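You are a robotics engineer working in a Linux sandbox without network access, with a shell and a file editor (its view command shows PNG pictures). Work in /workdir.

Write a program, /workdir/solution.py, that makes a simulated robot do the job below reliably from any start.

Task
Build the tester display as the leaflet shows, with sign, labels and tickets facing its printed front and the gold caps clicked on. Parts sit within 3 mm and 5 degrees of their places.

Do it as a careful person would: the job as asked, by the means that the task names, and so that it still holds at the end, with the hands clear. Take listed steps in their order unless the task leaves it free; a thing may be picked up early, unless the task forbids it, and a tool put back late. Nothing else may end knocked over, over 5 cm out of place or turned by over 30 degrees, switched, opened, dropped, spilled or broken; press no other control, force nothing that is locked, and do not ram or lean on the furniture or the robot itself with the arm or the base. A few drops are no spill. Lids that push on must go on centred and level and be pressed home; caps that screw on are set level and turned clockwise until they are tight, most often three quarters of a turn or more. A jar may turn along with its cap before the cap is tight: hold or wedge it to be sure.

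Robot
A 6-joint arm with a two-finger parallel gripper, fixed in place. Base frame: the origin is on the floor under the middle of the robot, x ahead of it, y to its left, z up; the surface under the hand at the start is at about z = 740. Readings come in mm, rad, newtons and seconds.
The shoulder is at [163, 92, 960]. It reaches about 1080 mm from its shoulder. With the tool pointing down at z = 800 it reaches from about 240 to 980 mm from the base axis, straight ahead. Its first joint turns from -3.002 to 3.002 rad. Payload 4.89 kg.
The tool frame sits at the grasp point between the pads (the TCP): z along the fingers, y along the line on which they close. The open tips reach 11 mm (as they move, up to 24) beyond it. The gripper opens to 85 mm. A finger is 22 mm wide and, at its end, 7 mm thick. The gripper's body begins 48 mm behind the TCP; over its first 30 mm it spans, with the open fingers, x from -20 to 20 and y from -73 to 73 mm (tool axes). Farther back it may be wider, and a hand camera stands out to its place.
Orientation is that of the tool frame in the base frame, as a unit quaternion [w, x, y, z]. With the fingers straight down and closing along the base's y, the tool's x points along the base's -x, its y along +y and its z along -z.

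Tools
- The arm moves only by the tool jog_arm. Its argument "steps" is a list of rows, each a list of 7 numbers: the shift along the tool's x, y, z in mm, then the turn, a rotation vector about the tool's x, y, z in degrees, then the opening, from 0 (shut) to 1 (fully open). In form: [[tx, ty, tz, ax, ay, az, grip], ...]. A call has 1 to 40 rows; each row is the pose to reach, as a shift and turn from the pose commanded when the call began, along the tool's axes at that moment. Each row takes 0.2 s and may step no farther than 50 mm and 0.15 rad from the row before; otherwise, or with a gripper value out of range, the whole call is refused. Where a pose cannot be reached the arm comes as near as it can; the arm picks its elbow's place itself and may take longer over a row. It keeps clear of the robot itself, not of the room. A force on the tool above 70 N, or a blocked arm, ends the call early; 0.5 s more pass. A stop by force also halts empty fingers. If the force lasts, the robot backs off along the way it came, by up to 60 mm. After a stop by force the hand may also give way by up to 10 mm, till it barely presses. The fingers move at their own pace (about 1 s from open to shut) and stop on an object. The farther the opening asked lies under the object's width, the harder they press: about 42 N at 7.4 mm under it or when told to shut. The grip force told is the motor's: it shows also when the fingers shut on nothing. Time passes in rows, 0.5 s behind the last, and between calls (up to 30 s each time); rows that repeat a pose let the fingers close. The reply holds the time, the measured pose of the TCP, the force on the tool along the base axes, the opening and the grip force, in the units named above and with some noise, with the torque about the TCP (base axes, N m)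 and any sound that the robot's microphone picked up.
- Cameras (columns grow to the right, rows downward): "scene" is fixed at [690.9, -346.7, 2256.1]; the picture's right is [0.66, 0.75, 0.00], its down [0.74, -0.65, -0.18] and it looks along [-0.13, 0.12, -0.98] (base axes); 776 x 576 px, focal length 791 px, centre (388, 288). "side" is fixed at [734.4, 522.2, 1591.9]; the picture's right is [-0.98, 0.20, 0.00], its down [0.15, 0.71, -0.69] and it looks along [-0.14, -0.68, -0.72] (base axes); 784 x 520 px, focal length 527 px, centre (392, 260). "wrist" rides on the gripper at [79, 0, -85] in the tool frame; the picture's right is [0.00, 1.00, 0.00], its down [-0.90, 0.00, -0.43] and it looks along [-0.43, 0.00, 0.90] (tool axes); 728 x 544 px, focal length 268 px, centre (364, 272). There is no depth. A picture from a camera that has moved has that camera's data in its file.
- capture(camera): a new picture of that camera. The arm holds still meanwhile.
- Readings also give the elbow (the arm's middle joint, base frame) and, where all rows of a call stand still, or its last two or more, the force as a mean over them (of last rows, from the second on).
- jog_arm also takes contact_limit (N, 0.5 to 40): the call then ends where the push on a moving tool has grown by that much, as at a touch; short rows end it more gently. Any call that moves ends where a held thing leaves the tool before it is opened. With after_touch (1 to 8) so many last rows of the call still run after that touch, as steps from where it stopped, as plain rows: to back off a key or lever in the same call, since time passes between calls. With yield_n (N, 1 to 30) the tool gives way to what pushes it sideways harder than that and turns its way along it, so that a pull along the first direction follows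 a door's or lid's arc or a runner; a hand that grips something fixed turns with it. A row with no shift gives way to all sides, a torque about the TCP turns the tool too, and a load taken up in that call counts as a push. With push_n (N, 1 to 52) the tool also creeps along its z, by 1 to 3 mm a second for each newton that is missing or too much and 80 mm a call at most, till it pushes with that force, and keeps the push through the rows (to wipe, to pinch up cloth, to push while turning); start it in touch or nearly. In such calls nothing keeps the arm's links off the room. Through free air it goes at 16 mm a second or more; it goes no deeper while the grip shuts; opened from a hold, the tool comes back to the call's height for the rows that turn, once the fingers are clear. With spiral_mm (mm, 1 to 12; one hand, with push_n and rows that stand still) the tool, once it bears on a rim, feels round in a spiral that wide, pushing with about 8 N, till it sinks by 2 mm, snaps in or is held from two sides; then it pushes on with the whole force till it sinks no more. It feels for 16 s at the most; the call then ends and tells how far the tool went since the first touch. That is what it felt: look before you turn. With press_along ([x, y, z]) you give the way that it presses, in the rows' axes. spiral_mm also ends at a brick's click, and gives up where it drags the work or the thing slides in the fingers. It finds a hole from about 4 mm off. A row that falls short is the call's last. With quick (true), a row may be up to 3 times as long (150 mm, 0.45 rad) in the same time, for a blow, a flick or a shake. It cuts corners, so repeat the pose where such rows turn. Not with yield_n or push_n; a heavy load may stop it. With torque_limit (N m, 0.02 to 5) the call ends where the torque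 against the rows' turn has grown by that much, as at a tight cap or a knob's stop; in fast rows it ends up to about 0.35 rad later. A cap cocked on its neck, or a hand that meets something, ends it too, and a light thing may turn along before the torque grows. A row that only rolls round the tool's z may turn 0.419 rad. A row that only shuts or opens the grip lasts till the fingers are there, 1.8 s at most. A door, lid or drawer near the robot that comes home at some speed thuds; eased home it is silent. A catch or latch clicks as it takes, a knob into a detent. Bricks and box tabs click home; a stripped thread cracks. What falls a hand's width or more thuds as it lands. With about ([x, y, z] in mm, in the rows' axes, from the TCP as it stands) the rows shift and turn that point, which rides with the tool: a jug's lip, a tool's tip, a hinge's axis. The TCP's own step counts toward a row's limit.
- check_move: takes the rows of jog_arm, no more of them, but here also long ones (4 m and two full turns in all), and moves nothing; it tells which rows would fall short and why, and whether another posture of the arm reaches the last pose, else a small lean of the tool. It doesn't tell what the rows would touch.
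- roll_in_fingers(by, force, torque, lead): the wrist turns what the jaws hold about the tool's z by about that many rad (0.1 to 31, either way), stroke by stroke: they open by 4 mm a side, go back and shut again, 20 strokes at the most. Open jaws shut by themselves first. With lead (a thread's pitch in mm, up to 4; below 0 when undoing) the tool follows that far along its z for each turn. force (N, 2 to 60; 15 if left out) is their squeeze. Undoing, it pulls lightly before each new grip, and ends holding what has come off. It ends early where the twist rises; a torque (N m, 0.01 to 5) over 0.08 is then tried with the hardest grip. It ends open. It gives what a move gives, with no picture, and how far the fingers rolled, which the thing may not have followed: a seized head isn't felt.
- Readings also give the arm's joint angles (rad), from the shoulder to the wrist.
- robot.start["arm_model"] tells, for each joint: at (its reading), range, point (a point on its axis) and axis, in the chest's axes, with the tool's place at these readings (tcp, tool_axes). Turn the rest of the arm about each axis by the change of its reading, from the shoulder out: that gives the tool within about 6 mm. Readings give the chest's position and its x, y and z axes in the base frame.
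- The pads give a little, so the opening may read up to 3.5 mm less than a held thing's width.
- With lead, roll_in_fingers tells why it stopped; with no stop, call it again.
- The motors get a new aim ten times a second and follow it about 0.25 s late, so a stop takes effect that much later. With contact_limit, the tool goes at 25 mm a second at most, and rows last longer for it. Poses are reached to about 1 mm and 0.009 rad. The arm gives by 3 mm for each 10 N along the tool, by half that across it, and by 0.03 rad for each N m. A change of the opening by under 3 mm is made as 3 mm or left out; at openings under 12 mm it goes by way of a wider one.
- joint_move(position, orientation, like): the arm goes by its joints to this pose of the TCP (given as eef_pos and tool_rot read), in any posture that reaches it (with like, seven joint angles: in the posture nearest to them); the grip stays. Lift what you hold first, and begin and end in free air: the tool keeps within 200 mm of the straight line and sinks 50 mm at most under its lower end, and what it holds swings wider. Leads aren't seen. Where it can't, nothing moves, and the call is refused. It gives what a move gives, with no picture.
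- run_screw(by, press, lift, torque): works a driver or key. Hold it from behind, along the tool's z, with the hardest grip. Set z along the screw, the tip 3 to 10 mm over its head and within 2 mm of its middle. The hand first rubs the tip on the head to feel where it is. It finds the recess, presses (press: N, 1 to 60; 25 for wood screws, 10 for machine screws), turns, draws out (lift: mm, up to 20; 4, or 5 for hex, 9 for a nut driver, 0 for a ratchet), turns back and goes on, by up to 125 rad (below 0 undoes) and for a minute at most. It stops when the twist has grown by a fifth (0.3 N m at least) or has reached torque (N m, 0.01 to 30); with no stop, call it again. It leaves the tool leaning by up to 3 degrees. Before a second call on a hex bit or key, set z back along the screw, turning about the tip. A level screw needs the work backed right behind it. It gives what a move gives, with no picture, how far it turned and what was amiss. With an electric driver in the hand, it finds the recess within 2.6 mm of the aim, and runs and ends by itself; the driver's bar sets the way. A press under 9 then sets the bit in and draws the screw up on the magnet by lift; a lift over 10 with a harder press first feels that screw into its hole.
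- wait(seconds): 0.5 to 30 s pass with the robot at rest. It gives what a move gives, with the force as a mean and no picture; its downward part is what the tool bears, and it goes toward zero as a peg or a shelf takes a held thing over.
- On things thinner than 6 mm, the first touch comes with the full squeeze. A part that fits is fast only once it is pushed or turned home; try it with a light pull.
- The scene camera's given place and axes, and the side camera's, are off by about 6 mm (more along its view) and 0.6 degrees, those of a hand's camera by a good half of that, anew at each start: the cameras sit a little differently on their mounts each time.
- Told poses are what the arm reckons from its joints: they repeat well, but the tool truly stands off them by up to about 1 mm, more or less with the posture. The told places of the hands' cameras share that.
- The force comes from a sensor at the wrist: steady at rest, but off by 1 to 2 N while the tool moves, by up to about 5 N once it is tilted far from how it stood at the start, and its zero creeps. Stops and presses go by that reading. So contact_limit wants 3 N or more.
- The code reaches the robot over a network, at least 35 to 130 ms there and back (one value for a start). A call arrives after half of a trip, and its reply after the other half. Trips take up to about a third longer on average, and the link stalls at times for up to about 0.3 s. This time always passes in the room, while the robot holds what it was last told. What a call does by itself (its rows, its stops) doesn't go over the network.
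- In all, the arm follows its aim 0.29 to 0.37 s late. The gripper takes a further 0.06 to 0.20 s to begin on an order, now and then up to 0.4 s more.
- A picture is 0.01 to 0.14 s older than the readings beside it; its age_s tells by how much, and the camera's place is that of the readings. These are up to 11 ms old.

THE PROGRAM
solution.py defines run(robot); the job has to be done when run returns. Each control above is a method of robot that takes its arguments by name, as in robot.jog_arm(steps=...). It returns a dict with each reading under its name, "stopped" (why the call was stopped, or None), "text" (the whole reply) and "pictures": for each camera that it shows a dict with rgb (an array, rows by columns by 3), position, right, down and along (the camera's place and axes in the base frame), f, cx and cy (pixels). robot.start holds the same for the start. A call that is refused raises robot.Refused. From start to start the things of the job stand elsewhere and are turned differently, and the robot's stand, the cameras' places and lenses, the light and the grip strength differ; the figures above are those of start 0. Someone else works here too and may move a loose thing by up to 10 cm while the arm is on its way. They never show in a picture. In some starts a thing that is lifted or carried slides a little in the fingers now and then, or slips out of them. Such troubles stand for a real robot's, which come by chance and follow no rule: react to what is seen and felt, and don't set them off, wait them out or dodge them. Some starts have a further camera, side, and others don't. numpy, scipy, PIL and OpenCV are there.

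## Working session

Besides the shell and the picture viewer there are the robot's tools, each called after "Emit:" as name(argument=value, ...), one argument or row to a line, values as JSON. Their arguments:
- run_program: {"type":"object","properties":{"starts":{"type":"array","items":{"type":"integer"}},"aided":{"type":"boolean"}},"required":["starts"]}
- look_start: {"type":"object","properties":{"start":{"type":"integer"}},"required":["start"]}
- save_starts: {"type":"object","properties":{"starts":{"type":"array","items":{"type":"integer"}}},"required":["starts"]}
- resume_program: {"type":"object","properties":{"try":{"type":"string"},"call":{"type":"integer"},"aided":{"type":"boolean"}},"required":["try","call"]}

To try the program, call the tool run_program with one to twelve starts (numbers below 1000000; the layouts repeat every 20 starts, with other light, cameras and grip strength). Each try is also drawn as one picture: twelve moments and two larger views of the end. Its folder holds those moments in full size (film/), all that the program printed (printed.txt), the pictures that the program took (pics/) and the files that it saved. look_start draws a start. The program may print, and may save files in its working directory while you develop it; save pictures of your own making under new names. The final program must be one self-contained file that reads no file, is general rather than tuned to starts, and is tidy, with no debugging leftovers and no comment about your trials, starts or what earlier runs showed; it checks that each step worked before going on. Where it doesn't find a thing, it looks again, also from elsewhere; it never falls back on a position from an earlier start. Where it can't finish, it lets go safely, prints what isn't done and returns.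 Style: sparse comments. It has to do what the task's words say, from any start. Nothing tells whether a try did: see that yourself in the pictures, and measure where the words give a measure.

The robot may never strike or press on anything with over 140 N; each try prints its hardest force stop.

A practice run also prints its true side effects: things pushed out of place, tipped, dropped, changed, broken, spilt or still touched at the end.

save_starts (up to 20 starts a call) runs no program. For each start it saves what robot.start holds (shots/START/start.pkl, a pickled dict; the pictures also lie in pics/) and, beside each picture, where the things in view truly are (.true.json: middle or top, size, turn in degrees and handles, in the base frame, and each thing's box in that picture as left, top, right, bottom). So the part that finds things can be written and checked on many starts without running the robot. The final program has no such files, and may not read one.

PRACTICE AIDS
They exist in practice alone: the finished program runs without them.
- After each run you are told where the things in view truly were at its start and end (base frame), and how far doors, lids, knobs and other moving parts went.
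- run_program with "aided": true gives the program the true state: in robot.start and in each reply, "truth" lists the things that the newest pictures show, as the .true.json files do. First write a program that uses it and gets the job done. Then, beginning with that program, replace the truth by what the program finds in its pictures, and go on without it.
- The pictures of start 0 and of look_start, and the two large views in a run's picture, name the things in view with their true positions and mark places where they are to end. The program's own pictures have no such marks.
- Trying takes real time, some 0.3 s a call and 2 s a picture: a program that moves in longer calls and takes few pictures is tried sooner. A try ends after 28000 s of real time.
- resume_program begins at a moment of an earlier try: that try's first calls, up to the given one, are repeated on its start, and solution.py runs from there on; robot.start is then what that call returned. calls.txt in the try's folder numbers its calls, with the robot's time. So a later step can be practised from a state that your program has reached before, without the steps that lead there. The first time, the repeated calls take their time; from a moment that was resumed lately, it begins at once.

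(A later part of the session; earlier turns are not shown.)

```bash
cd /workdir && cat dev/p3.py
```

```text
# ---------------------------------------------------------------- seeing

class View:
    """A picture with its camera. For the hand camera also the tool's pose and the hand's outline."""

    def __init__(self, picture):
        self.rgb = np.asarray(picture["rgb"], np.float32)
        axes = np.array([picture["right"], picture["down"], picture["along"]], float).T
        self.told = frame(Rotation.from_matrix(axes).as_matrix(), picture["position"])
        self.camera, self.tool, self.blockers = self.told, None, []
        self.focal = picture["f"]
        self.centre = np.array([picture["cx"], picture["cy"]]) - 0.5

    def project(self, points, camera=None):
        camera = self.camera if camera is None else camera
        local = (points - camera[:3, 3]) @ camera[:3, :3]
        return local[..., :2] / np.maximum(local[..., 2:], 1e-3) * self.focal + self.centre

    def shows(self, points, blockers=(), border=4):
        pixels = self.project(points)
        size = np.array(self.rgb.shape[1::-1])
        seen = ((pixels > border) & (pixels < size - border)).all(1)
        for solid in (*self.blockers, *blockers):
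            seen &= ~solid.hides(self.camera[:3, 3], points)
        return seen

    def sample(self, pixels, image=None):
        image = self.rgb if image is None else image
        flat = np.clip(pixels, -9, 9999).astype(np.float32).reshape(len(pixels), -1, 2)
        values = cv2.remap(image, flat[..., 0], flat[..., 1], cv2.INTER_LINEAR,
                           borderMode=cv2.BORDER_REPLICATE)
        return values.reshape(pixels.shape[:-1] + image.shape[2:])

    def colours(self, points):
        return self.sample(self.project(points))


class Trace:
    """The picture's edges that lie across a shape's outline, within reach pixels of it."""
    STEP = 0.25

    def __init__(self, view, shape, pose, reach, blockers=(), floor=-np.inf):
        points, tangents = shape.outline(apply(inv(pose), view.camera[:3, 3]))
        world = apply(pose, points)
        pixels = view.project(world)
        along = view.project(apply(pose, points + 0.1 * tangents)) - pixels
        depth = norm(world - view.camera[:3, 3], axis=1)
        keep = view.shows(world, blockers) & (world[:, 2] > floor)
        keep &= norm(along, axis=1) * depth / view.focal > 0.015
        self.view, self.points, self.pixels = view, points[keep], pixels[keep]
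        along = unit(along[keep])
        self.normals = np.c_[along[:, 1], -along[:, 0]]
        self.offsets = np.arange(-np.ceil(reach) - 2, np.ceil(reach) + 2.01, self.STEP)
        self.peaks = self.where = np.zeros((0, len(self.offsets)))
        if not keep.any():
            return
        across = self.pixels[:, None] + self.offsets[:, None] * self.normals[:, None]
        profile = sum(view.sample(across + k * along[:, None]) for k in (-1, 0, 1)) / 3
        slope = gaussian_filter1d(profile, 0.6 / self.STEP, axis=1, order=1) / self.STEP
        slope = slope.mean(2) if shape.bright else np.sqrt((slope ** 2).mean(2))
        before, after = np.roll(slope, 1, 1), np.roll(slope, -1, 1)
        level = np.maximum(slope - 1.5, 0)
        self.peaks = np.where((slope > before) & (slope >= after), level / (level + 3), 0)
        bend = np.minimum(before - 2 * slope + after, -1e-6)
        self.where = self.offsets + self.STEP * np.clip((before - after) / (2 * bend), -1, 1)

    def jacobian(self, pose, axes):
        """Pixels across each edge for one mm or degree of each of the six motions about axes."""
        moved = [axes @ twist(0.05 * e) @ inv(axes) @ pose for e in np.eye(6)]
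        return np.stack([((self.view.project(apply(m, self.points)) - self.pixels)
                          * self.normals).sum(1) / 0.05 for m in moved], 1)

    def nearest(self, reach):
        """Offset and strength of the likeliest edge for each sample."""
        score = self.peaks * np.exp(-(self.offsets / reach) ** 2) * (np.abs(self.offsets) < 1.5 * reach)
        rows, best = np.arange(len(score)), score.argmax(1)
        return self.where[rows, best], self.peaks[rows, best] * (score[rows, best] > 0)


def vote(shape, pose, views, span, axes, **hidden):
    """The motion within span that lays most of the outline on edges."""
    span = np.array(span, float)
    rates = [Trace(view, shape, pose, 0, **hidden).jacobian(pose, axes) for view in views]
    if not sum(map(len, rates)):
        return np.zeros(6)
    typical = np.percentile(np.abs(np.vstack(rates)), 85, axis=0)
    cell = max(0.7, (np.prod((2 * span * typical + 1)[span > 0]) / 12000) ** (1 / (span > 0).sum()))
    steps = [np.linspace(-s, s, 2 * int(np.ceil(s * t / cell)) + 1) for s, t in zip(span, typical)]
    grid = np.array(list(itertools.product(*steps)), np.float32)
    score = np.zeros(len(grid))
    for view, rate in zip(views, rates):
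        if len(rate):
            trace = Trace(view, shape, pose, min(90, (np.abs(rate) @ span).max()), **hidden)
            spread = gaussian_filter1d(trace.peaks, cell / Trace.STEP, axis=1).astype(np.float32)
            for row in range(0, len(rate), 1 + len(rate) // 400):
                index = (grid @ rate[row] - trace.offsets[0]) / Trace.STEP + 0.5
                score += spread[row].take(index.astype(int), mode="clip")
    score *= 1 - 0.03 * norm(grid / np.maximum(span, 1e-6), axis=1)
    return grid[score.argmax()].astype(float)


def fit(shape, pose, views, span, loose, axes=None, **hidden):
    """Lays a shape on the pictures. Returns its pose and the share of its outline that is borne out.

    span is how far to search and loose how far to trust each of the six motions about axes.
    """
    own = axes is None
    axes = pose if own else axes
    start, span, loose = pose, np.array(span, float), np.array(loose, float)
    motion = vote(shape, pose, views, span, axes, **hidden) if span.any() else np.zeros(6)
    stiffness = 1 / np.maximum(loose, 1e-4) ** 2
    share = 0.0
    for reach in (2.5, 2.0, 1.5, 1.2, 1.2):
        here = axes @ twist(motion)
        pose = here @ inv(axes) @ start
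        traces = [Trace(view, shape, pose, 1.5 * reach, **hidden) for view in views]
        traces = [trace for trace in traces if len(trace.points)]
        if sum(len(trace.points) for trace in traces) < 12:
            return pose, 0.0
        rate = np.vstack([trace.jacobian(pose, here) for trace in traces])
        offset, strength = np.hstack([trace.nearest(reach) for trace in traces])
        step = np.zeros(6)
        for _ in range(4):
            miss = offset - rate @ step
            weight = strength ** 2 / (1 + (3 * miss / reach) ** 2)
            step = np.linalg.solve(rate.T * weight @ rate + np.diag(stiffness),
                                   rate.T * weight @ offset - stiffness * motion)
        motion = untwist(twist(motion) @ twist(step))
        share = np.mean((np.abs(offset - rate @ step) < 0.8) & (strength > 0.25))
    return axes @ twist(motion) @ inv(axes) @ start, share


def coloured(rgb, colour):
    """How well white-balanced pixels match a colour, from 0 to 1."""
    hue, tolerance, low, high = COLOURS[colour]
    hsv = cv2.cvtColor(np.float32(rgb).reshape(len(rgb), -1, 3), cv2.COLOR_RGB2HSV).reshape(rgb.shape)
    match = np.clip((tolerance - np.abs(wrap(hsv[..., 0] - hue))) / 4 + 0.5, 0, 1)
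    match *= np.clip(np.minimum(hsv[..., 1] - low, high + 0.02 - hsv[..., 1]) / 0.06 + 0.5, 0, 1)
    darkest, brightest = {"steel": (25, 160), "white": (90, 999)}.get(colour, (25, 999))
    return np.float32(match * (hsv[..., 2] > darkest) * (hsv[..., 2] < brightest))


def white_of(view):
    pixels = view.rgb[::4, ::4].reshape(-1, 3)
    level = pixels.min(1)
    low, high = np.percentile(level, [85, 96])
    return np.median(pixels[(level >= low) & (level <= high)], axis=0)


def plan_view(views, images, centre, half, cell):
    """Images laid onto the level plane through the frame centre; NaN where no view shows it."""
    x, y = grid_of(half, cell)
    points = apply(centre, np.stack([x, y, 0 * x], -1))
    total, count = np.zeros(x.shape), np.zeros(x.shape)
    for view, image in zip(views, images):
        seen = view.shows(points.reshape(-1, 3)).reshape(x.shape)
        total += seen * view.sample(view.project(points), image)
        count += seen
    return np.float32(np.where(count > 0, total / np.maximum(count, 1), np.nan))


def matches(plan, pattern, centre, cell, angles, contrast):
    """For each angle the pose at which the pattern fits the plan best, the best first."""
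    found = []
    middle = (np.array(plan.shape[::-1]) - 1) / 2
    pattern = np.float32((pattern - pattern.mean()) / pattern.std() / pattern.size)
    rows, columns = pattern.shape
    for angle in angles:
        turning = cv2.getRotationMatrix2D(tuple(middle), float(angle), 1)
        turned = cv2.warpAffine(plan, turning, plan.shape[::-1], borderMode=cv2.BORDER_REPLICATE)
        mean, square = (cv2.blur(a, (columns, rows), anchor=(0, 0))[:1 - rows, :1 - columns]
                        for a in (turned, turned ** 2))
        score = cv2.matchTemplate(turned, pattern, cv2.TM_CCORR)
        _, best, _, corner = cv2.minMaxLoc(score / np.sqrt(np.abs(square - mean ** 2) + contrast ** 2))
        offset = (corner + (np.array([columns, rows]) - 1) / 2 - middle) * cell
        found.append((best, centre @ turn(z=angle) @ shift(*offset)))
    return sorted(found, key=lambda match: -match[0])


def find_mat(views, around):
    cell, centre = 8.0, shift(*around[:2], TABLE_Z + MAT_THICKNESS)
    masks = []
    for view in views:
        rgb = cv2.GaussianBlur(view.rgb * (235 / white_of(view)), (0, 0), 1.2)
        masks.append(coloured(rgb, "mat") * (np.abs(rgb[..., 2] - 140) < 60))
    plan = np.nan_to_num(plan_view(views, masks, centre, (1150, 1150), cell))
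    x, y = grid_of(np.array(MAT_SIZE) / 2 + 50, cell)
    pattern = np.float32((np.abs(x) < MAT_SIZE[0] / 2) & (np.abs(y) < MAT_SIZE[1] / 2))
    score, pose = matches(plan, pattern, centre, cell, range(0, 180, 3), 0.3)[0]
    dbg("mat", score, untwist(pose))  #dbg
    return pose if score > 0.25 else None


def find_plate(shape, views, mat, foot, enough, blockers=()):
    cell, centre = 3.0, raised(mat, foot + shape.height)
    images = [cv2.GaussianBlur(view.rgb.mean(2), (0, 0), 0.8) for view in views]
    plan = plan_view(views, images, centre, (520, 520), cell)
    plan = np.nan_to_num(plan, nan=float(np.nanmedian(plan)))
    best = None, enough
    for _, pose in matches(plan, shape.drawing(cell), centre, cell, range(0, 360, 3), 12)[:4]:
        found = fit(shape, raised(pose, -shape.height), views, (9, 9, 0, 0, 0, 2.5),
                    (20, 20, 3, 0, 0, 5), blockers=blockers)
        dbg("plate", _, untwist(inv(mat) @ found[0]), found[1])  #dbg
        best = max(best, found, key=lambda f: f[1])
    return best[0]


def colour_peaks(kind, colour, views, mat):
    """Poses at which the kind's core shows the colour from all views, the best first."""
    cell, height = 3.0, RACK_FLOOR if kind.rack else 0.0
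    x, y = grid_of(np.array(MAT_SIZE) / 2 + (40, 75), cell)
    images = [cv2.GaussianBlur(coloured(cv2.GaussianBlur(view.rgb, (0, 0), 0.8), colour), (0, 0), 0.8)
              for view in views]
    total, count = np.zeros(x.shape), np.zeros(x.shape)
    core = kind.core
    floor = apply(mat, np.stack([x, y, 0 * x + height], -1))
    for view, image in zip(views, images):
        middle = floor + core[:, 2].mean() * UP
        steep = unit(view.camera[:3, 3] - middle)[..., 2] ** 2
        weight = steep * view.shows(middle.reshape(-1, 3)).reshape(x.shape)
        for point in core:
            total += weight * view.sample(view.project(floor + mat[:3, :3] @ point), image)
        count += weight * len(core)
    score = cv2.GaussianBlur(total / np.maximum(count, 0.3 * len(core)), (0, 0), 1)
    score -= cv2.GaussianBlur(score, (0, 0), 9, borderType=cv2.BORDER_REPLICATE)
    rows, columns = np.nonzero((score == maximum_filter(score, 11)) & (score > 0.12))
    peaks = sorted(zip(rows, columns), key=lambda peak: -score[peak])
    return [mat @ shift(x[peak], y[peak], height) for peak in peaks]


def colour_share(part, pose, views, blockers=()):
    """How much of a part's core shows its colour; 1 if none of that is in sight."""
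    shares = []
    for view in views if part.kind.core is not None else ():
        points = apply(pose, part.kind.core)
        points = points[view.shows(points, blockers)]
        if len(points) > 2:
            shares.append(coloured(view.colours(points), part.colour).mean())
    return np.mean(shares) if shares else 1.0


def presence(colour, views, grid, things):
    """For each point of a grid the share of the views with it in sight that show the colour there."""
    hits = np.array([view.sample(view.project(grid), coloured(cv2.GaussianBlur(view.rgb, (0, 0), 0.7), colour))
                     for view in views])
    likely = hits.sum(0) > 1.5
    share = np.zeros(likely.shape, np.float32)
    if likely.any():
        points = grid[likely]
        seen = np.array([view.shows(points, things) for view in views])
        share[likely] = (hits[:, likely] * seen).sum(0) / (seen.sum(0) + 0.4)
    return share


def blobs(part, views, mat, things, near):
    """The places on the mat and around it where a part's colour shows, the likeliest first."""
    steps = np.arange(-520.0, 520, 5), np.arange(-220.0, 260, 5), np.arange(-7.0, 130, 5)
    grid = apply(mat, np.stack(np.meshgrid(*steps, indexing="ij"), -1))
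    share = presence(part.colour, views, grid, things)
    labels, _ = label(maximum_filter(share, 3) > 0.68)
    labels, weights, points = labels[share > 0.68], share[share > 0.68] ** 3, grid[share > 0.68]
    found = []
    for number in np.unique(labels):
        inside = labels == number
        middle = np.average(points[inside], axis=0, weights=weights[inside])
        size = min(weights[inside].sum() / part.kind.shape.radius, 1.5)
        found.append((size / (1 + norm((middle - near)[:2]) / 150), middle))
    dbg("blobs", [(worth, apply(inv(mat), middle).round()) for worth, middle in sorted(found, key=lambda blob: -blob[0])[:5]])  #dbg
    return [middle for _, middle in sorted(found, key=lambda blob: -blob[0])]


def likely_poses(part, views, around, things):
    """Unlike poses in which a part fills the space that shows its colour, the best first."""
    shape, rng = part.kind.shape, np.random.default_rng(0)
    half, chains, tries = 40, 300, 12
    cell = (shape.radius + 20) / half
    steps = np.arange(-half, half + 1) * cell
    grid = np.stack(np.meshgrid(steps, steps, steps, indexing="ij"), -1)
    field = gaussian_filter(presence(part.colour, views, around + grid, things) ** 3, 1 / cell + 0.3)
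    if field.max() < 0.1:
        return []
    filling = shape.filling(160, rng) - shape.middle
    turns = Rotation.random(chains, random_state=rng).as_matrix()
    places = grid.reshape(-1, 3)[rng.choice(field.size, chains, p=(field ** 2 / (field ** 2).sum()).ravel())]
    places = (places + places.mean(0)) / 2
    for size in np.geomspace(1, 0.03, 18):
        change = rng.normal(0, size, (chains, tries, 6)) * (np.arange(tries) > 0)[:, None]
        turned = Rotation.from_rotvec(0.45 * change[..., :3].reshape(-1, 3)).as_matrix()
        turned = turns[:, None] @ turned.reshape(chains, tries, 3, 3)
        placed = places[:, None] + 0.25 * shape.radius * change[..., 3:]
        index = np.int32((filling @ turned.swapaxes(2, 3) + placed[:, :, None]) / cell + half + 0.5)
        scores = field[tuple(np.moveaxis(np.clip(index, 0, 2 * half), -1, 0))].mean(2)
        best = np.arange(chains), scores.argmax(1)
        turns, places, scores = turned[best], placed[best], scores[best]
    poses = []
    for i in np.argsort(-scores):
        pose = frame(turns[i], around + places[i]) @ shift(*-shape.middle)
        points = apply(pose, filling + shape.middle)
        if scores[i] > 0.6 * scores.max() and len(poses) < 8 and all(
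                shape.distance(apply(inv(other), points)).max() > 2 for other in poses):
            poses.append(pose)
            dbg("  likely", scores[i], tilt(pose), level=2)  #dbg
    return poses


def marks(part, pose, views, blockers=()):
    """Above zero if a part's groove or print shows where the pose has it, below if it doesn't."""
    if part.kind is POST:
        points, normal = spots([10], (-6, 0, 6), POST_TOP - np.arange(10, GROOVE - 8, 3)), (1, 0, 0)
    elif part.kind is POT:
        points, normal = spots(np.linspace(-10, 10, 30), np.linspace(-10, 10, 30), [36]), UP
    elif part.kind is TICKET:
        points, normal = spots(np.linspace(-14, 14, 50), [-1.5], np.linspace(16, 21, 8)), (0, -1, 0)
    elif part.kind is SIGN:
        points, normal = spots(np.linspace(-70, 70, 70), [-1.5], np.linspace(25, 70, 22)), (0, -1, 0)
    else:
        return 0.0
    points, found = apply(pose, points), []
    for view in views:
        sight = view.camera[:3, 3] - points.mean(0)
        square = unit(sight) @ pose[:3, :3] @ normal
        if square > 0.3 and view.shows(points, blockers).all():
            rgb = view.colours(points)
            if part.kind is POST:
                one, middle, other = rgb.reshape(3, -1).mean(1)
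                contrast = np.log((one + other + 2) / (2 * middle + 2))
            else:
                contrast = np.ptp(np.percentile(rgb.min(1) / (rgb.max(1) + 5), [25, 95]))
            found.append((square / norm(sight), contrast))
    return max(found)[1] - 0.13 if found else 0.0


def label_turn(pose, views, blockers=()):
    """By how much a tester's label is turned off the front of pose."""
    angles = np.arange(-180.0, 180.0)
    out = np.c_[np.sin(np.radians(angles)), -np.cos(np.radians(angles)), 0 * angles]
    points = apply(pose, 15 * out[:, None] + LABEL_HEIGHTS[:, None] * UP)
    evidence, looked, rise = np.zeros((3, 360))
    for view in views:
        sight = apply(inv(pose), view.camera[:3, 3]) - 15 * out - 37 * UP
        square = (unit(sight) * out).sum(1)
        seen = view.shows(points.reshape(-1, 3), blockers).reshape(360, -1)
        good = (square > np.maximum(0.1, 0.35 * norm(unit(sight)[:, :2], axis=1))) & (seen.sum(1) >= 6)
        if good.any():
            rgb = view.colours(points)
            pale = rgb.min(2) / np.maximum(rgb.max(2), 1)
            level = np.nanpercentile(np.where(seen, pale, np.nan)[good], 65, axis=1)
            evidence[good] += np.clip((level - 0.68) / 0.15, -1, 1)
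            looked += good
            slope = gaussian_filter1d(pale, 1.5, axis=0, order=1, mode="wrap")
            rise += good * (slope * seen).mean(1) * square / norm(sight, axis=1)
    window = np.abs(wrap(angles[:, None] - angles)) < LABEL_HALF_ANGLE
    rough = np.argmax(window @ (evidence - 0.02 * gaussian_filter1d(np.float64(looked > 0), 30, mode="wrap")))
    if (window[rough] & (evidence > 0)).sum() < 15:
        return angles[rough] if evidence[np.abs(angles) < 35].sum() < -15 else 0.0
    near = angles[rough] + np.arange(-14, 14.1, 0.25)
    left, right = (np.interp(near + s * LABEL_HALF_ANGLE, angles, rise, period=360) for s in (-1, 1))
    return wrap(near[gaussian_filter1d(left - right, 6).argmax()])


def lettering_turn(part, pose, view):
    """By how much the word on a pot's lid is turned, or None if it doesn't show."""
    x, y = grid_of((18, 18), 0.3)
    points = apply(pose, np.stack([x, y, 0 * x + part.kind.shape.height], -1))
    inside = np.hypot(x, y) < 17
    if not view.shows(points[inside]).all():
        return None
    rgb = view.colours(points)
    pale = cv2.GaussianBlur(rgb.min(2) / (rgb.max(2) + 5), (0, 0), 0.8)
    pale = cv2.morphologyEx(pale, cv2.MORPH_TOPHAT, np.ones((19, 19)))[inside]
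    ground, peak = np.percentile(pale, [50, 99])
    if peak - ground < 0.08:
        return None
    ink = (pale - ground) / (peak - ground) - 0.3
    where, ink = np.c_[x[inside], y[inside]][ink > 0], ink[ink > 0]
    spread = np.cov(where.T, aweights=ink)
    rough = np.degrees(np.arctan2(2 * spread[0, 1], spread[0, 0] - spread[1, 1]) / 2)

    def rows(angle):
        heights = where @ (-np.sin(np.radians(angle)), np.cos(np.radians(angle)))
        return np.histogram(heights, 240, (-12, 12), weights=ink)[0]

    angle = max(rough + np.arange(-12, 12, 0.5), key=lambda a: norm(gaussian_filter1d(rows(a), 4, order=1)))
    slope = gaussian_filter1d(rows(angle), 4, order=1)
    low, high = slope.argmax(), slope.argmin()
    above, below = rows(angle)[high + 9:high + 35].sum(), rows(angle)[max(0, low - 35):max(0, low - 9)].sum()
    dbg("lettering", rough, angle, above, below, peak - ground, level=2)  #dbg
    # The green pot's word has a descender, the other two have ascenders.
    return wrap(angle + 180 * ((above > below) == (part.colour == "green")))


def calibrate(views, poses, base):
    """The hand camera's true place against its told one, and the base's pose, from views of it."""
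    found = []
    for view, pose in zip(views, poses):
        trace = Trace(view, BASE, pose, 2)
        offset, strength = trace.nearest(1.3)
        good = strength > 0.3
        found.append((trace.points[good], trace.normals[good],
                      (trace.pixels + offset[:, None] * trace.normals)[good]))

    def unpack(x):
        return twist(x[:6]), base @ standing(x[6:9], x[9])

    def misses(x):
        error, pose = unpack(x)
        return np.concatenate([((view.project(apply(pose, points), view.told @ error) - pixels)
                                * normals).sum(1) for view, (points, normals, pixels) in zip(views, found)])

    rough = least_squares(misses, np.zeros(10))
    fine = least_squares(misses, rough.x, loss="cauchy", f_scale=0.4)
    return unpack(fine.x)
```

```bash
cd /workdir && cat dev/p4.py dev/p5.py
```

```text
# ---------------------------------------------------------------- the arm

FULL_OPENING = 85.0


def tip_reach(opening):
    """How far the finger tips stand beyond the TCP."""
    return 24.3 - 0.94 * (57.15 - np.sqrt(57.15 ** 2 - (opening / 2 - 4.9) ** 2))


def finger_solids(opening):
    inner, tip = opening / 2, tip_reach(opening)
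    solids = [Solid((-20, -42, -100), (20, 42, -48))]
    for s in (-1, 1):
        solids += [Solid((-11, s * inner, tip - 38), (11, s * (inner + 7), tip)),
                   Solid((-8, s * inner, tip - 42), (8, s * (inner + 13), tip - 6)),
                   Solid((-14, s * inner, -45), (14, s * (inner + 30), tip - 41)),
                   Solid((-20, s * inner / 2, -60), (20, s * (inner + 8), -36)),
                   Solid((-14, s * 30, -84), (14, s * (62 + opening / 8), tip - 62))]
    return solids


@functools.lru_cache(None)
def hand_points(opening):
    solids = finger_solids(opening) + [Solid((-55, -15, -120), (-32, 15, -83)),
                                       Solid((35, -15, -125), (97, 15, -83))]
    return np.vstack([s.surface(7) for s in solids] + [drum(38, -200, -100).surface(12)])


def yaw_and_swing(tool):
    """A tool's turn about the vertical, and its lean as a rotation vector after that turn."""
    down = tool[:3, :3] @ pointing_down()[:3, :3].T
    _, _, z, w = Rotation.from_matrix(down).as_quat()
    yaw = np.degrees(2 * np.arctan2(z, w))
    return yaw, untwist(turn(z=-yaw) @ frame(down))[3:]


def between(a, b, step, angle_step, spins=0):
    """Tool poses from a to b that start and end gently, with so many full turns added to the yaw."""
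    (yaw, swing), (last_yaw, last_swing) = yaw_and_swing(a), yaw_and_swing(b)
    turning, leaning, way = wrap(last_yaw - yaw) + 360 * spins, last_swing - swing, b[:3, 3] - a[:3, 3]
    count = int(np.ceil(1.6 * max(norm(way) / step, (abs(turning) + norm(leaning)) / angle_step) + 1e-3))
    return [standing(a[:3, 3] + t * way, yaw + t * turning) @ turn(*swing + t * leaning) @ pointing_down()
            for t in (1 - np.cos(np.pi * np.arange(1, count + 1) / count)) / 2]


def way_out(tool):
    """Upward, but not against either finger."""
    return unit(UP - tool[:3, 1] * tool[2, 1])


class Arm:
    """Moves the tool, keeps track of the commanded pose, and knows what the arm reaches."""

    def __init__(self, robot):
        self.robot, self.snapped = robot, False
        self.read(robot.start)
        self.aim, self.opening = self.pose, FULL_OPENING
        model = robot.start["arm_model"]
        point, axis, tcp = np.array(model["point"]), np.array(model["axis"]), np.array(model["tcp"])
        self.shoulder = point[0] + robot.start["chest position"]
        self.upper = norm(np.cross(point[3] - point[1], axis[1]))
        self.fore = norm(np.cross(point[4] - point[3], axis[1]))
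        self.length = (tcp - point[5]) @ axis[6]
        self.wrist = abs((tcp - point[4]) @ axis[5])
        self.offset = (tcp - self.length * axis[6] - point[0]) @ axis[1]
        self.roll_limit = np.degrees(model["range"][6][1]) - 10

    def read(self, reply):
        self.reply = reply
        w, x, y, z = reply["tool_rot"]
        self.pose = frame(Rotation.from_quat([x, y, z, w]).as_matrix(), reply["eef_pos"])
        self.width = reply["width"]
        self.snapped |= "snap" in str(reply.get("heard"))

    def posture(self, pose):
        """Stretch of the elbow (1 is straight), roll of the last joint, and balls round the wrist."""
        along = pose[:3, 2]
        centre = pose[:3, 3] - self.length * along
        out = centre - self.shoulder
        swing = np.arctan2(out[1], out[0]) - np.arcsin(min(1, self.offset / norm(out[:2])))
        side = np.array([-np.sin(swing), np.cos(swing), 0])
        back = unit(np.cross(side, along))
        roll = np.degrees(np.arctan2(np.cross(back, pose[:3, 0]) @ along, back @ pose[:3, 0]))
        joint = centre + self.wrist * back
        span = joint - self.offset * side - self.shoulder
        cosine = (norm(span) ** 2 + self.fore ** 2 - self.upper ** 2) / (2 * norm(span) * self.fore)
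        elbow = turn(*side * np.degrees(np.arccos(min(1, cosine))))[:3, :3] @ -unit(span)
        end = joint - self.offset * side
        balls = [centre - 20 * along, centre + 50 * back, joint + 20 * back, (joint + end) / 2, end,
                 end - 20 * side, end + 70 * elbow, end + 140 * elbow]
        return norm(span) / (self.upper + self.fore), roll, np.array(balls)

    def reaches(self, pose, slack=0.0):
        stretch, roll, _ = self.posture(pose)
        return 0.24 - slack < stretch < 0.992 + slack / 3 and abs(roll) < self.roll_limit + 400 * slack

    def sweep(self, a, b, step=44.0, angle_step=7.5):
        """Poses from a to b, turning the way that the last joint allows."""
        short = between(a, b, step, angle_step)
        rolls = np.array([self.posture(pose)[1] for pose in [a] + short])
        spins = int(np.round((np.unwrap(rolls, period=360)[-1] - rolls[-1]) / 360))
        return between(a, b, step, angle_step, spins) if spins else short

    def jog(self, poses, **options):
        """One call. Returns why it stopped, or None."""
        start = self.aim
        rows = [[*map(float, untwist(inv(start) @ pose)), self.opening / FULL_OPENING] for pose in poses]
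        try:
            self.read(self.robot.jog_arm(steps=rows, **options))
        except self.robot.Refused as refusal:
            raise Trouble(f"a move was refused ({refusal})") from refusal
        stopped = self.reply["stopped"]
        way = unit(poses[-1][:3, 3] - start[:3, 3])
        if stopped and "row's line" in stopped and np.allclose(start[:3, :3], poses[-1][:3, :3]):
            self.aim = shift(*way * (way @ (self.pose[:3, 3] - start[:3, 3]))) @ start
        elif stopped or "push_n" in options or "yield_n" in options:
            self.aim = self.pose
        else:
            self.aim = poses[-1]
        dbg("  jog", len(rows), options, untwist(inv(self.aim) @ self.pose), self.reply["force"], self.width, self.reply["grip_force"], stopped and stopped[:90], self.reply.get("heard", ""), level=2)  #dbg
        return stopped

    def follow(self, poses):
        """Goes through poses in free air."""
        while poses:
            count = 1
            while count < min(len(poses), 40) and norm(untwist(inv(self.aim) @ poses[count])[3:]) < 170:
                count += 1
            stopped = self.jog(poses[:count])
            if stopped:
                raise Trouble(f"a move stopped ({stopped})")
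            poses = poses[count:]
        error = untwist(inv(self.aim) @ self.pose)
        self.aim = self.aim @ twist(error * np.where(np.abs(error) > (1, 1, 1, 0.5, 0.5, 0.5), 1, 0.25))
        if norm(error[:3]) > 12 or norm(error[3:]) > 6:
            raise Trouble("a move fell short")

    def glide(self, pose, step=25.0):
        self.follow(self.sweep(self.aim, pose, step))

    def settle(self, pose, tolerance=0.45):
        """Goes to a pose close by and trims what the joints' friction leaves."""
        self.glide(pose)
        for _ in range(3):
            error = (pose[:3, 3] - self.pose[:3, 3]) * (1, 1, 0)
            if norm(error) < tolerance:
                break
            self.jog([shift(*0.7 * error) @ self.aim])

    def advance(self, way, limit, step=5.0):
        """Shifts by way until the force has grown by limit. Tells whether it did."""
        count = int(np.clip(np.ceil(norm(way) / step), 1, 40))
        stopped = self.jog([shift(*way * (i + 1) / count) @ self.aim for i in range(count)],
                           contact_limit=limit)
        if stopped and "force" not in stopped:
            raise Trouble(f"a move stopped ({stopped})")
        return bool(stopped)

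    def grip(self, opening):
        self.opening = float(np.clip(opening, 0, FULL_OPENING))
        self.jog([self.aim])

    def holds(self):
        self.jog([self.aim] * 4)
        return self.width > 1.2 and self.reply["grip_force"] > 2.5


# ---------------------------------------------------------------- the bench

TALLEST = 235.0
WRIST_RADIUS = 52.0
SIGHT = np.array([[79.0, 0.0, -85.0], [-0.17, 0.0, 0.985]])


def gap(points, solids, enough):
    """The least distance from the points to the solids, as far as it is under enough."""
    low, high = points.min(0) - enough, points.max(0) + enough
    for solid in solids:
        extent = np.abs(solid.pose[:3, :3]) @ solid.half
        if (solid.pose[:3, 3] + extent > low).all() and (solid.pose[:3, 3] - extent < high).all():
            enough = min(enough, solid.distance(points).min())
    return enough


class Bench:
    """Knows what stands where, and takes the hand and its camera from place to place in between."""

    def __init__(self, robot):
        self.robot, self.arm = robot, Arm(robot)
        self.parts = leaflet()
        self.mat = self.base = None
        self.surveyed = False
        self.held = self.hold = None
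        self.error, self.balance, self.mounts = np.eye(4), None, []

    def standing_about(self, *but):
        return [p for p in self.parts if p.pose is not None and p is not self.held and p not in but]

    def things(self, *but):
        solids = [solid for part in self.standing_about(*but) for solid in part.solids()]
        return solids + ([] if self.base is None or BASE in but else [BASE.solids[0].at(self.base)])

    def racks(self):
        return [block(*p.kind.rack[:2], -RACK_FLOOR, p.kind.rack[2] - RACK_FLOOR).at(p.home)
                for p in self.parts if p.home is not None]

    def floors(self):
        return [MAT.solids[0].at(self.mat), block(3000, 3000, -99, -MAT_THICKNESS).at(self.mat)]

    def room(self):
        """The leaflet behind the mat and the cloths beside it."""
        half, rear = MAT_SIZE[0] / 2, MAT_SIZE[1] / 2 + 15
        for part in self.standing_about():
            if part.kind.round:
                rear = np.clip(apply(inv(self.mat), part.pose[:3, 3])[1] + 28, rear, MAT_SIZE[1] / 2 + 50)
        solids = [Solid((-900, 0, 0), (900, 200, 520), pose=shift(0, rear, -MAT_THICKNESS) @ turn(x=-28))]
        solids += [block(300, 500, -MAT_THICKNESS, 25, s * (half + 160)) for s in (-1, 1)]
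        if not self.surveyed:
            solids.append(block(MAT_SIZE[0] + 40, MAT_SIZE[1] + 40, 0, TALLEST))
        return [solid.at(self.mat) for solid in solids]

    def obstacles(self, *but):
        return self.room() + self.racks() + self.things(*but)

    def clearance(self, pose, opening, solids, enough, laden=False):
        points = hand_points(round(opening))
        if laden and self.held:
            points = np.vstack([points, apply(self.hold, self.held.kind.shape.skin)])
        wrist = gap(self.arm.posture(pose)[2], solids, enough + WRIST_RADIUS) - WRIST_RADIUS
        return gap(apply(pose, points), solids, wrist) if wrist > 0 else wrist

    def within_reach(self, pose):
        inward = unit((self.arm.shoulder - pose[:3, 3]) * (1, 1, 0))
        for _ in range(60):
            if self.arm.posture(pose)[0] > 0.965:
                pose = shift(*10 * inward) @ pose
        return pose

    def routes(self, start, goal):
        """Ways from start to goal: straight, over the top, by the front, and then any way round."""
        yield [goal]
        top = max(start[2, 3], goal[2, 3])
        forward = -self.mat[:3, 1]
        options = itertools.product((0, 30, 70, 120, 180, 250, 330), (0, 50, 90, 150), (0, 50, 150))
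        for rise, out, back in sorted(options, key=sum):
            ends = shift(*out * forward) @ start, shift(*back * forward) @ goal
            above = [self.within_reach(raised(pose, top + rise - pose[2, 3])) for pose in ends]
            yield [ends[0], *above, ends[1], goal]
        rng = np.random.default_rng(0)
        for size in np.linspace(60, 260, 300):
            ends = [raised(pose, rng.choice((0, 25, 60))) for pose in (start, goal)]
            vias = [self.within_reach(shift(*size * rng.uniform((-1, -1, 0), 1)) @ pose) for pose in ends]
            yield [ends[0], *vias, ends[1], goal]

    def travel(self, goal):
        arm, start = self.arm, self.arm.aim
        solids = self.obstacles() + self.floors()
        opening = arm.width if self.held else max(arm.width, arm.opening)
        ends = [(pose[:3, 3], self.clearance(pose, opening, solids, 18, True)) for pose in (start, goal)]
        rooms = {}

        def free(pose, widening):
            key = pose.round(2).tobytes()
            if key not in rooms:
                reached = arm.reaches(pose, 0.01)
                rooms[key] = self.clearance(pose, opening, solids, 20, True) if reached else -np.inf
            return rooms[key] >= min(18, *(room - 1.5 + widening * norm(pose[:3, 3] - end)
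                                           for end, room in ends))

        for widening, count in ((0.12, 85), (0.04, 85), (0.04, None), (0.0, None)):
            for route in itertools.islice(self.routes(start, goal), count):
                if all(free(pose, widening) for pose in route):
                    poses = [pose for a, b in zip([start] + route, route)
                             if not np.allclose(a, b, atol=1e-3) for pose in arm.sweep(a, b)]
                    if all(free(pose, widening) for pose in poses):
                        dbg(" travel", widening, count, len(poses), untwist(inv(self.mat) @ goal)[:3], [e[1] for e in ends], level=2)  #dbg
                        return arm.follow(poses)
        raise Trouble("there is no free way for the hand")

    def vantage(self, point, distance, yaw=0.0, lean=0.0):
        """A tool pose from which the camera sees a point well, or None."""
        solids = self.obstacles() + self.floors()
        pose = frame((self.mat @ pointing_down(yaw, lean))[:3, :3])
        pose = shift(*point - apply(pose, SIGHT[0] + distance * SIGHT[1])) @ pose
        for rise in range(0, 200, 20):
            tried = self.within_reach(raised(pose, rise))
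            if self.arm.reaches(tried) and self.clearance(tried, self.arm.width, solids, 25, True) >= 22:
                return tried
        return None

    def look(self):
        view = View(self.robot.capture(camera="wrist")["pictures"]["wrist"])
        if self.balance is None:
            white = white_of(view)
            self.balance = white.mean() / white
        view.rgb *= self.balance
        self.mounts.append(untwist(inv(self.arm.pose) @ view.told))
        view.tool = view.told @ inv(twist(np.median(self.mounts, axis=0)))
        view.camera = view.told @ self.error
        view.blockers = [solid.at(view.tool, 0.3) for solid in finger_solids(self.arm.width + 1.2)]
        dbg_view(view)  #dbg
        return view

    def look_from(self, stations):
        views = []
        for station in stations:
            pose = self.vantage(*station)
            if pose is not None:
                self.travel(pose)
                views.append(self.look())
        return views

    def overview(self):
        side = 1 if apply(inv(self.mat), self.arm.aim[:3, 3])[0] > 0 else -1
        there = [(apply(self.mat, (side * x, -40, 0)), 410) for x in (330, 110, -110, -330)]
        back = [(apply(self.mat, (side * x, -30, 0)), 450, 0, 25) for x in (-270, 0, 270)]
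        return self.look_from(there + back)

    def look_round(self, point, distance):
        turns = (-90, 30), (0, 30), (0, -10), (90, 30), (160, 20)
        return self.look_from([(point, distance, *turning) for turning in turns])


class Surveyor(Bench):
    """Finds the mat, the base and the parts, and the hand camera's true place."""

    def find_mat(self):
        for _ in range(4):
            picture = self.robot.capture(camera="scene")["pictures"]["scene"]
            self.mat = find_mat([View(picture)], self.arm.pose[:3, 3])
            if self.mat is not None:
                if self.mat[:3, 1] @ (self.mat[:3, 3] - self.arm.shoulder) < 0:
                    self.mat = self.mat @ turn(z=180)
                return
            inward = unit((self.arm.shoulder - self.arm.aim[:3, 3]) * (1, 1, 0))
            self.arm.glide(shift(*40 * inward + 50 * UP) @ self.arm.aim)
        raise Trouble("the mat isn't to be seen")

    def find_base(self, views):
        """The base's rough pose; views gains closer ones."""
        for _ in range(2):
            base = find_plate(BASE, views, self.mat, BASE_THICKNESS, 0.25)
            middle = (self.mat if base is None else base)[:3, 3]
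            views += self.look_from([(middle, 340, 90), (middle, 340, -90)])
            if base is not None:
                return standing(middle, heading(base))
        raise Trouble("the base isn't to be seen")

    def calibrate(self, views, span):
        fits = [fit(BASE, self.base, [view], (span, span, 0.7 * span, 0, 0, span / 8), (20, 20, 9, 1, 1, 2),
                    blockers=self.things(BASE)) for view in views]
        good = [(view, pose) for view, (pose, share) in zip(views, fits) if share > 0.5]
        dbg("calibration shares", [share for _, share in fits])  #dbg
        if len(good) < 3:
            raise Trouble("the base isn't seen well enough")
        self.error, self.base = calibrate(*zip(*good), self.base)
        dbg("calibration", untwist(self.error), untwist(self.base))  #dbg
        self.mat[2, 3] = self.base[2, 3] - BASE_THICKNESS
        for view in views:
            view.camera = view.told @ self.error

    def survey(self):
        self.surveyed, self.base = False, None
        for part in self.parts:
            part.pose = part.home = None
        self.find_mat()
        views = self.overview()
        self.base = self.find_base(views)
        self.calibrate(views, 12)
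        self.mat, _ = fit(MAT, self.mat, views, (40, 40, 0, 0, 0, 4), (50, 50, 0, 0, 0, 5),
                          blockers=self.things())
        order = (SHELF, POST, SIGN, TESTER, SUPPORT, POT, CAP, TICKET, CUP)
        for part in sorted(self.parts, key=lambda p: order.index(p.kind)):
            pose, score = self.locate(part, views)
            part.pose = pose if score > 0.42 else None
        self.surveyed = all(part.pose is not None for part in self.parts if part.kind is POST)
        middle = self.base[:3, 3]
        views += self.look_from([(middle, 200, -90), (middle, 230, 0, 25), (middle, 190, 0, -10),
                                 (middle, 200, 90), (middle, 220, 170, -15)])
        self.calibrate(views, 3)
        for part in self.standing_about():
            part.pose = self.facing(part, self.refit(part, part.pose, views, 2)[0], views)
            if part.kind.rack:
                part.home = standing(part.pose[:3, 3], heading(part.pose))
        self.find_missing(views)
        self.surveyed = True

    def survey_again(self):
        """Looks whether the base and the loose parts are still where they were, and finds them if not."""
        views = self.overview()
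        try:
            self.follow_base(views)
        except Trouble:
            self.move_base(self.find_base(views))
            self.follow_base(views, 6)
        for part in self.standing_about():
            if not part.done:
                pose, score = self.rate(part, part.pose, views, 3)
                dbg("again", part.name, score, level=1 + (score > 0.7))  #dbg
                if score < 0.55 or norm((pose - part.pose)[:3, 3]) > 3:
                    part.last_seen, part.pose = part.pose[:3, 3], None
        self.find_missing(views)

    def find_missing(self, views):
        for part in self.parts:
            if part.pose is None:
                pose, score = self.locate(part, views)
                if score < 0.75:
                    pose, score = max((pose, score), self.search(part, views), key=lambda found: found[1])
                part.pose = pose if score > 0.42 else None

    def move_base(self, base):
        for part in self.parts:
            if part.done:
                part.pose = base @ inv(self.base) @ part.pose
        self.base = base

    def follow_base(self, views, span=3):
        hiding = self.held.solids() if self.held else []
        base, share = fit(BASE, self.base, views, (span, span, 0, 0, 0, span / 6), (5, 5, 1, 0, 0, 1),
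                          blockers=self.things(BASE) + hiding)
        dbg("base", untwist(inv(self.base) @ base), share, level=1 + (share > 0.8))  #dbg
        if share < 0.5:
            raise Trouble("the base isn't where it was")
        self.move_base(base)

    def refit(self, part, pose, views, span):
        """A loose part's pose and the share of its outline that is borne out."""
        kind, askew = part.kind, tilt(pose) > 3
        yaw = 0 if kind.round and tilt(pose) < 8 else 10
        loose = np.array([30, 30, 0.6, 0, 0, yaw])
        if len(views) > 2 and askew:
            loose[2:5] = 4, 8, 8
        elif len(views) > 2 and kind is SIGN:
            loose[3] = 3
        floor = self.mat[2, 3] + kind.rack[2] + 1 if kind.rack and tilt(pose) < 8 else -np.inf
        axes = standing(apply(pose, kind.shape.middle * (tilt(pose) > 20)), heading(pose))
        return fit(kind.shape, pose, views, (span, span, 0, 0, 0, min(span, yaw, 6)), loose, axes,
                   blockers=self.things(part) + self.racks() * (floor < 0), floor=floor)

    def rate(self, part, guess, views, span):
        pose, share = self.refit(part, guess, views, span)
        return pose, share * min(1.0, 0.4 + colour_share(part, pose, views, self.things(part)))

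    def guesses(self, part, views):
        """Poses in which a part may be standing on the mat or in its rack."""
        kind, others = part.kind, self.things(part)
        if kind is SHELF:
            return [find_plate(kind.shape, views, self.mat, 0, 0.0, others)]
        poses = [pose for pose in colour_peaks(kind, part.colour, views, self.mat)
                 if gap(apply(pose, [(0, 0, 12)]), others, 9) > 6][:8]
        if kind is SIGN:
            poses += [pose @ shift(y=-2) @ turn(x=-3) for pose in poses]
        if kind is POT:
            for pose in list(poses):
                on_mat = apply(inv(self.mat), pose[:3, 3])
                over = np.abs(on_mat[:2]) - np.array(MAT_SIZE) / 2
                if over.max() > -5:
                    out = np.sign(on_mat) * np.r_[over == over.max(), 0]
                    poses.append(pose @ shift(*-5 * out - 4 * UP) @ turn(*14 * np.cross(UP, out)))
                    poses.append(raised(pose, -MAT_THICKNESS))
        return poses

    def locate(self, part, views):
        """The pose of a part that stands upright, and how well the views bear it out."""
        pose, score = None, 0.0
        for guess in self.guesses(part, views):
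            if guess is not None and score < 0.85:
                pose, score = max((pose, score), self.rate(part, guess, views, 9), key=lambda f: f[1])
        dbg("located", part.name, None if pose is None else untwist(inv(self.mat) @ pose), score)  #dbg
        return None if pose is None else self.facing(part, pose, views), score

    def search(self, part, views):
        """The pose of a part that may lie anywhere in any way, from close by where its colour shows."""
        kind, best = part.kind, (None, 0.0)
        about = self.things(part) + self.racks()
        hiding = self.floors() + self.room() + [BASE.solids[0].at(self.base)]
        hiding += [solid.at(np.eye(4), 2) for solid in self.things(part, BASE) + self.racks()]
        near = self.base[:3, 3] if part.last_seen is None else part.last_seen
        spin = 0 if kind.round else 1
        for middle in blobs(part, views, self.mat, hiding, near)[:3]:
            close = self.look_round(middle, 150 + kind.shape.radius)
            dbg_state(self, "searched " + part.name, middle=middle)  #dbg
            found = []
            for pose, twin in itertools.product(likely_poses(part, close, middle, hiding), kind.twins):
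                pose = pose @ kind.twin(*twin)
                pose, share = fit(kind.shape, pose, close, (2, 2, 2, 3, 3, 3 * spin), (4, 4, 4, 6, 6, 6 * spin),
                                  pose @ shift(*kind.shape.middle), blockers=about)
                share *= min(1.0, 0.4 + colour_share(part, pose, close, about))
                found.append((share + np.clip(marks(part, pose, close, about), -0.1, 0.1), share, pose))
                dbg("  fit", twin, tilt(pose), share, found[-1][0], level=2)  #dbg
            if found:
                _, share, pose = max(found, key=lambda f: f[0])
                if tilt(pose) < 3:
                    pose = standing(pose[:3, 3], heading(pose))
                dbg("searched", part.name, apply(inv(self.mat) @ pose, kind.shape.middle), tilt(pose), share)  #dbg
                best = max(best, (self.facing(part, pose, close), share), key=lambda f: f[1])
            if best[1] > 0.55:
                break
        return best

    def facing(self, part, pose, views):
        """A part's pose, turned as its groove or its print shows."""
        kind, others = part.kind, self.things(part)
        if kind is TESTER and tilt(pose) < 20:
            return pose @ turn(z=label_turn(pose, views, others))
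        if kind is POT and tilt(pose) < 20:
            for view in sorted(views, key=lambda v: norm(v.camera[:3, 3] - pose[:3, 3])):
                angle = lettering_turn(part, pose, view)
                if angle is not None:
                    return pose @ turn(z=angle)
        if kind.round:
            return pose
        near = [view for view in views if kind is POST or norm(view.camera[:3, 3] - pose[:3, 3]) < 260]
        poses = [pose @ kind.twin(*twin) for twin in kind.twins if kind is not POST or twin in ((0, 0), (0, 180))]
        evidence = [marks(part, other, near, others) + 0.07 * (i == 0) for i, other in enumerate(poses)]
        dbg("marks", part.name, evidence, level=1 + (np.argmax(evidence) == 0))  #dbg
        return poses[np.argmax(evidence)]
```

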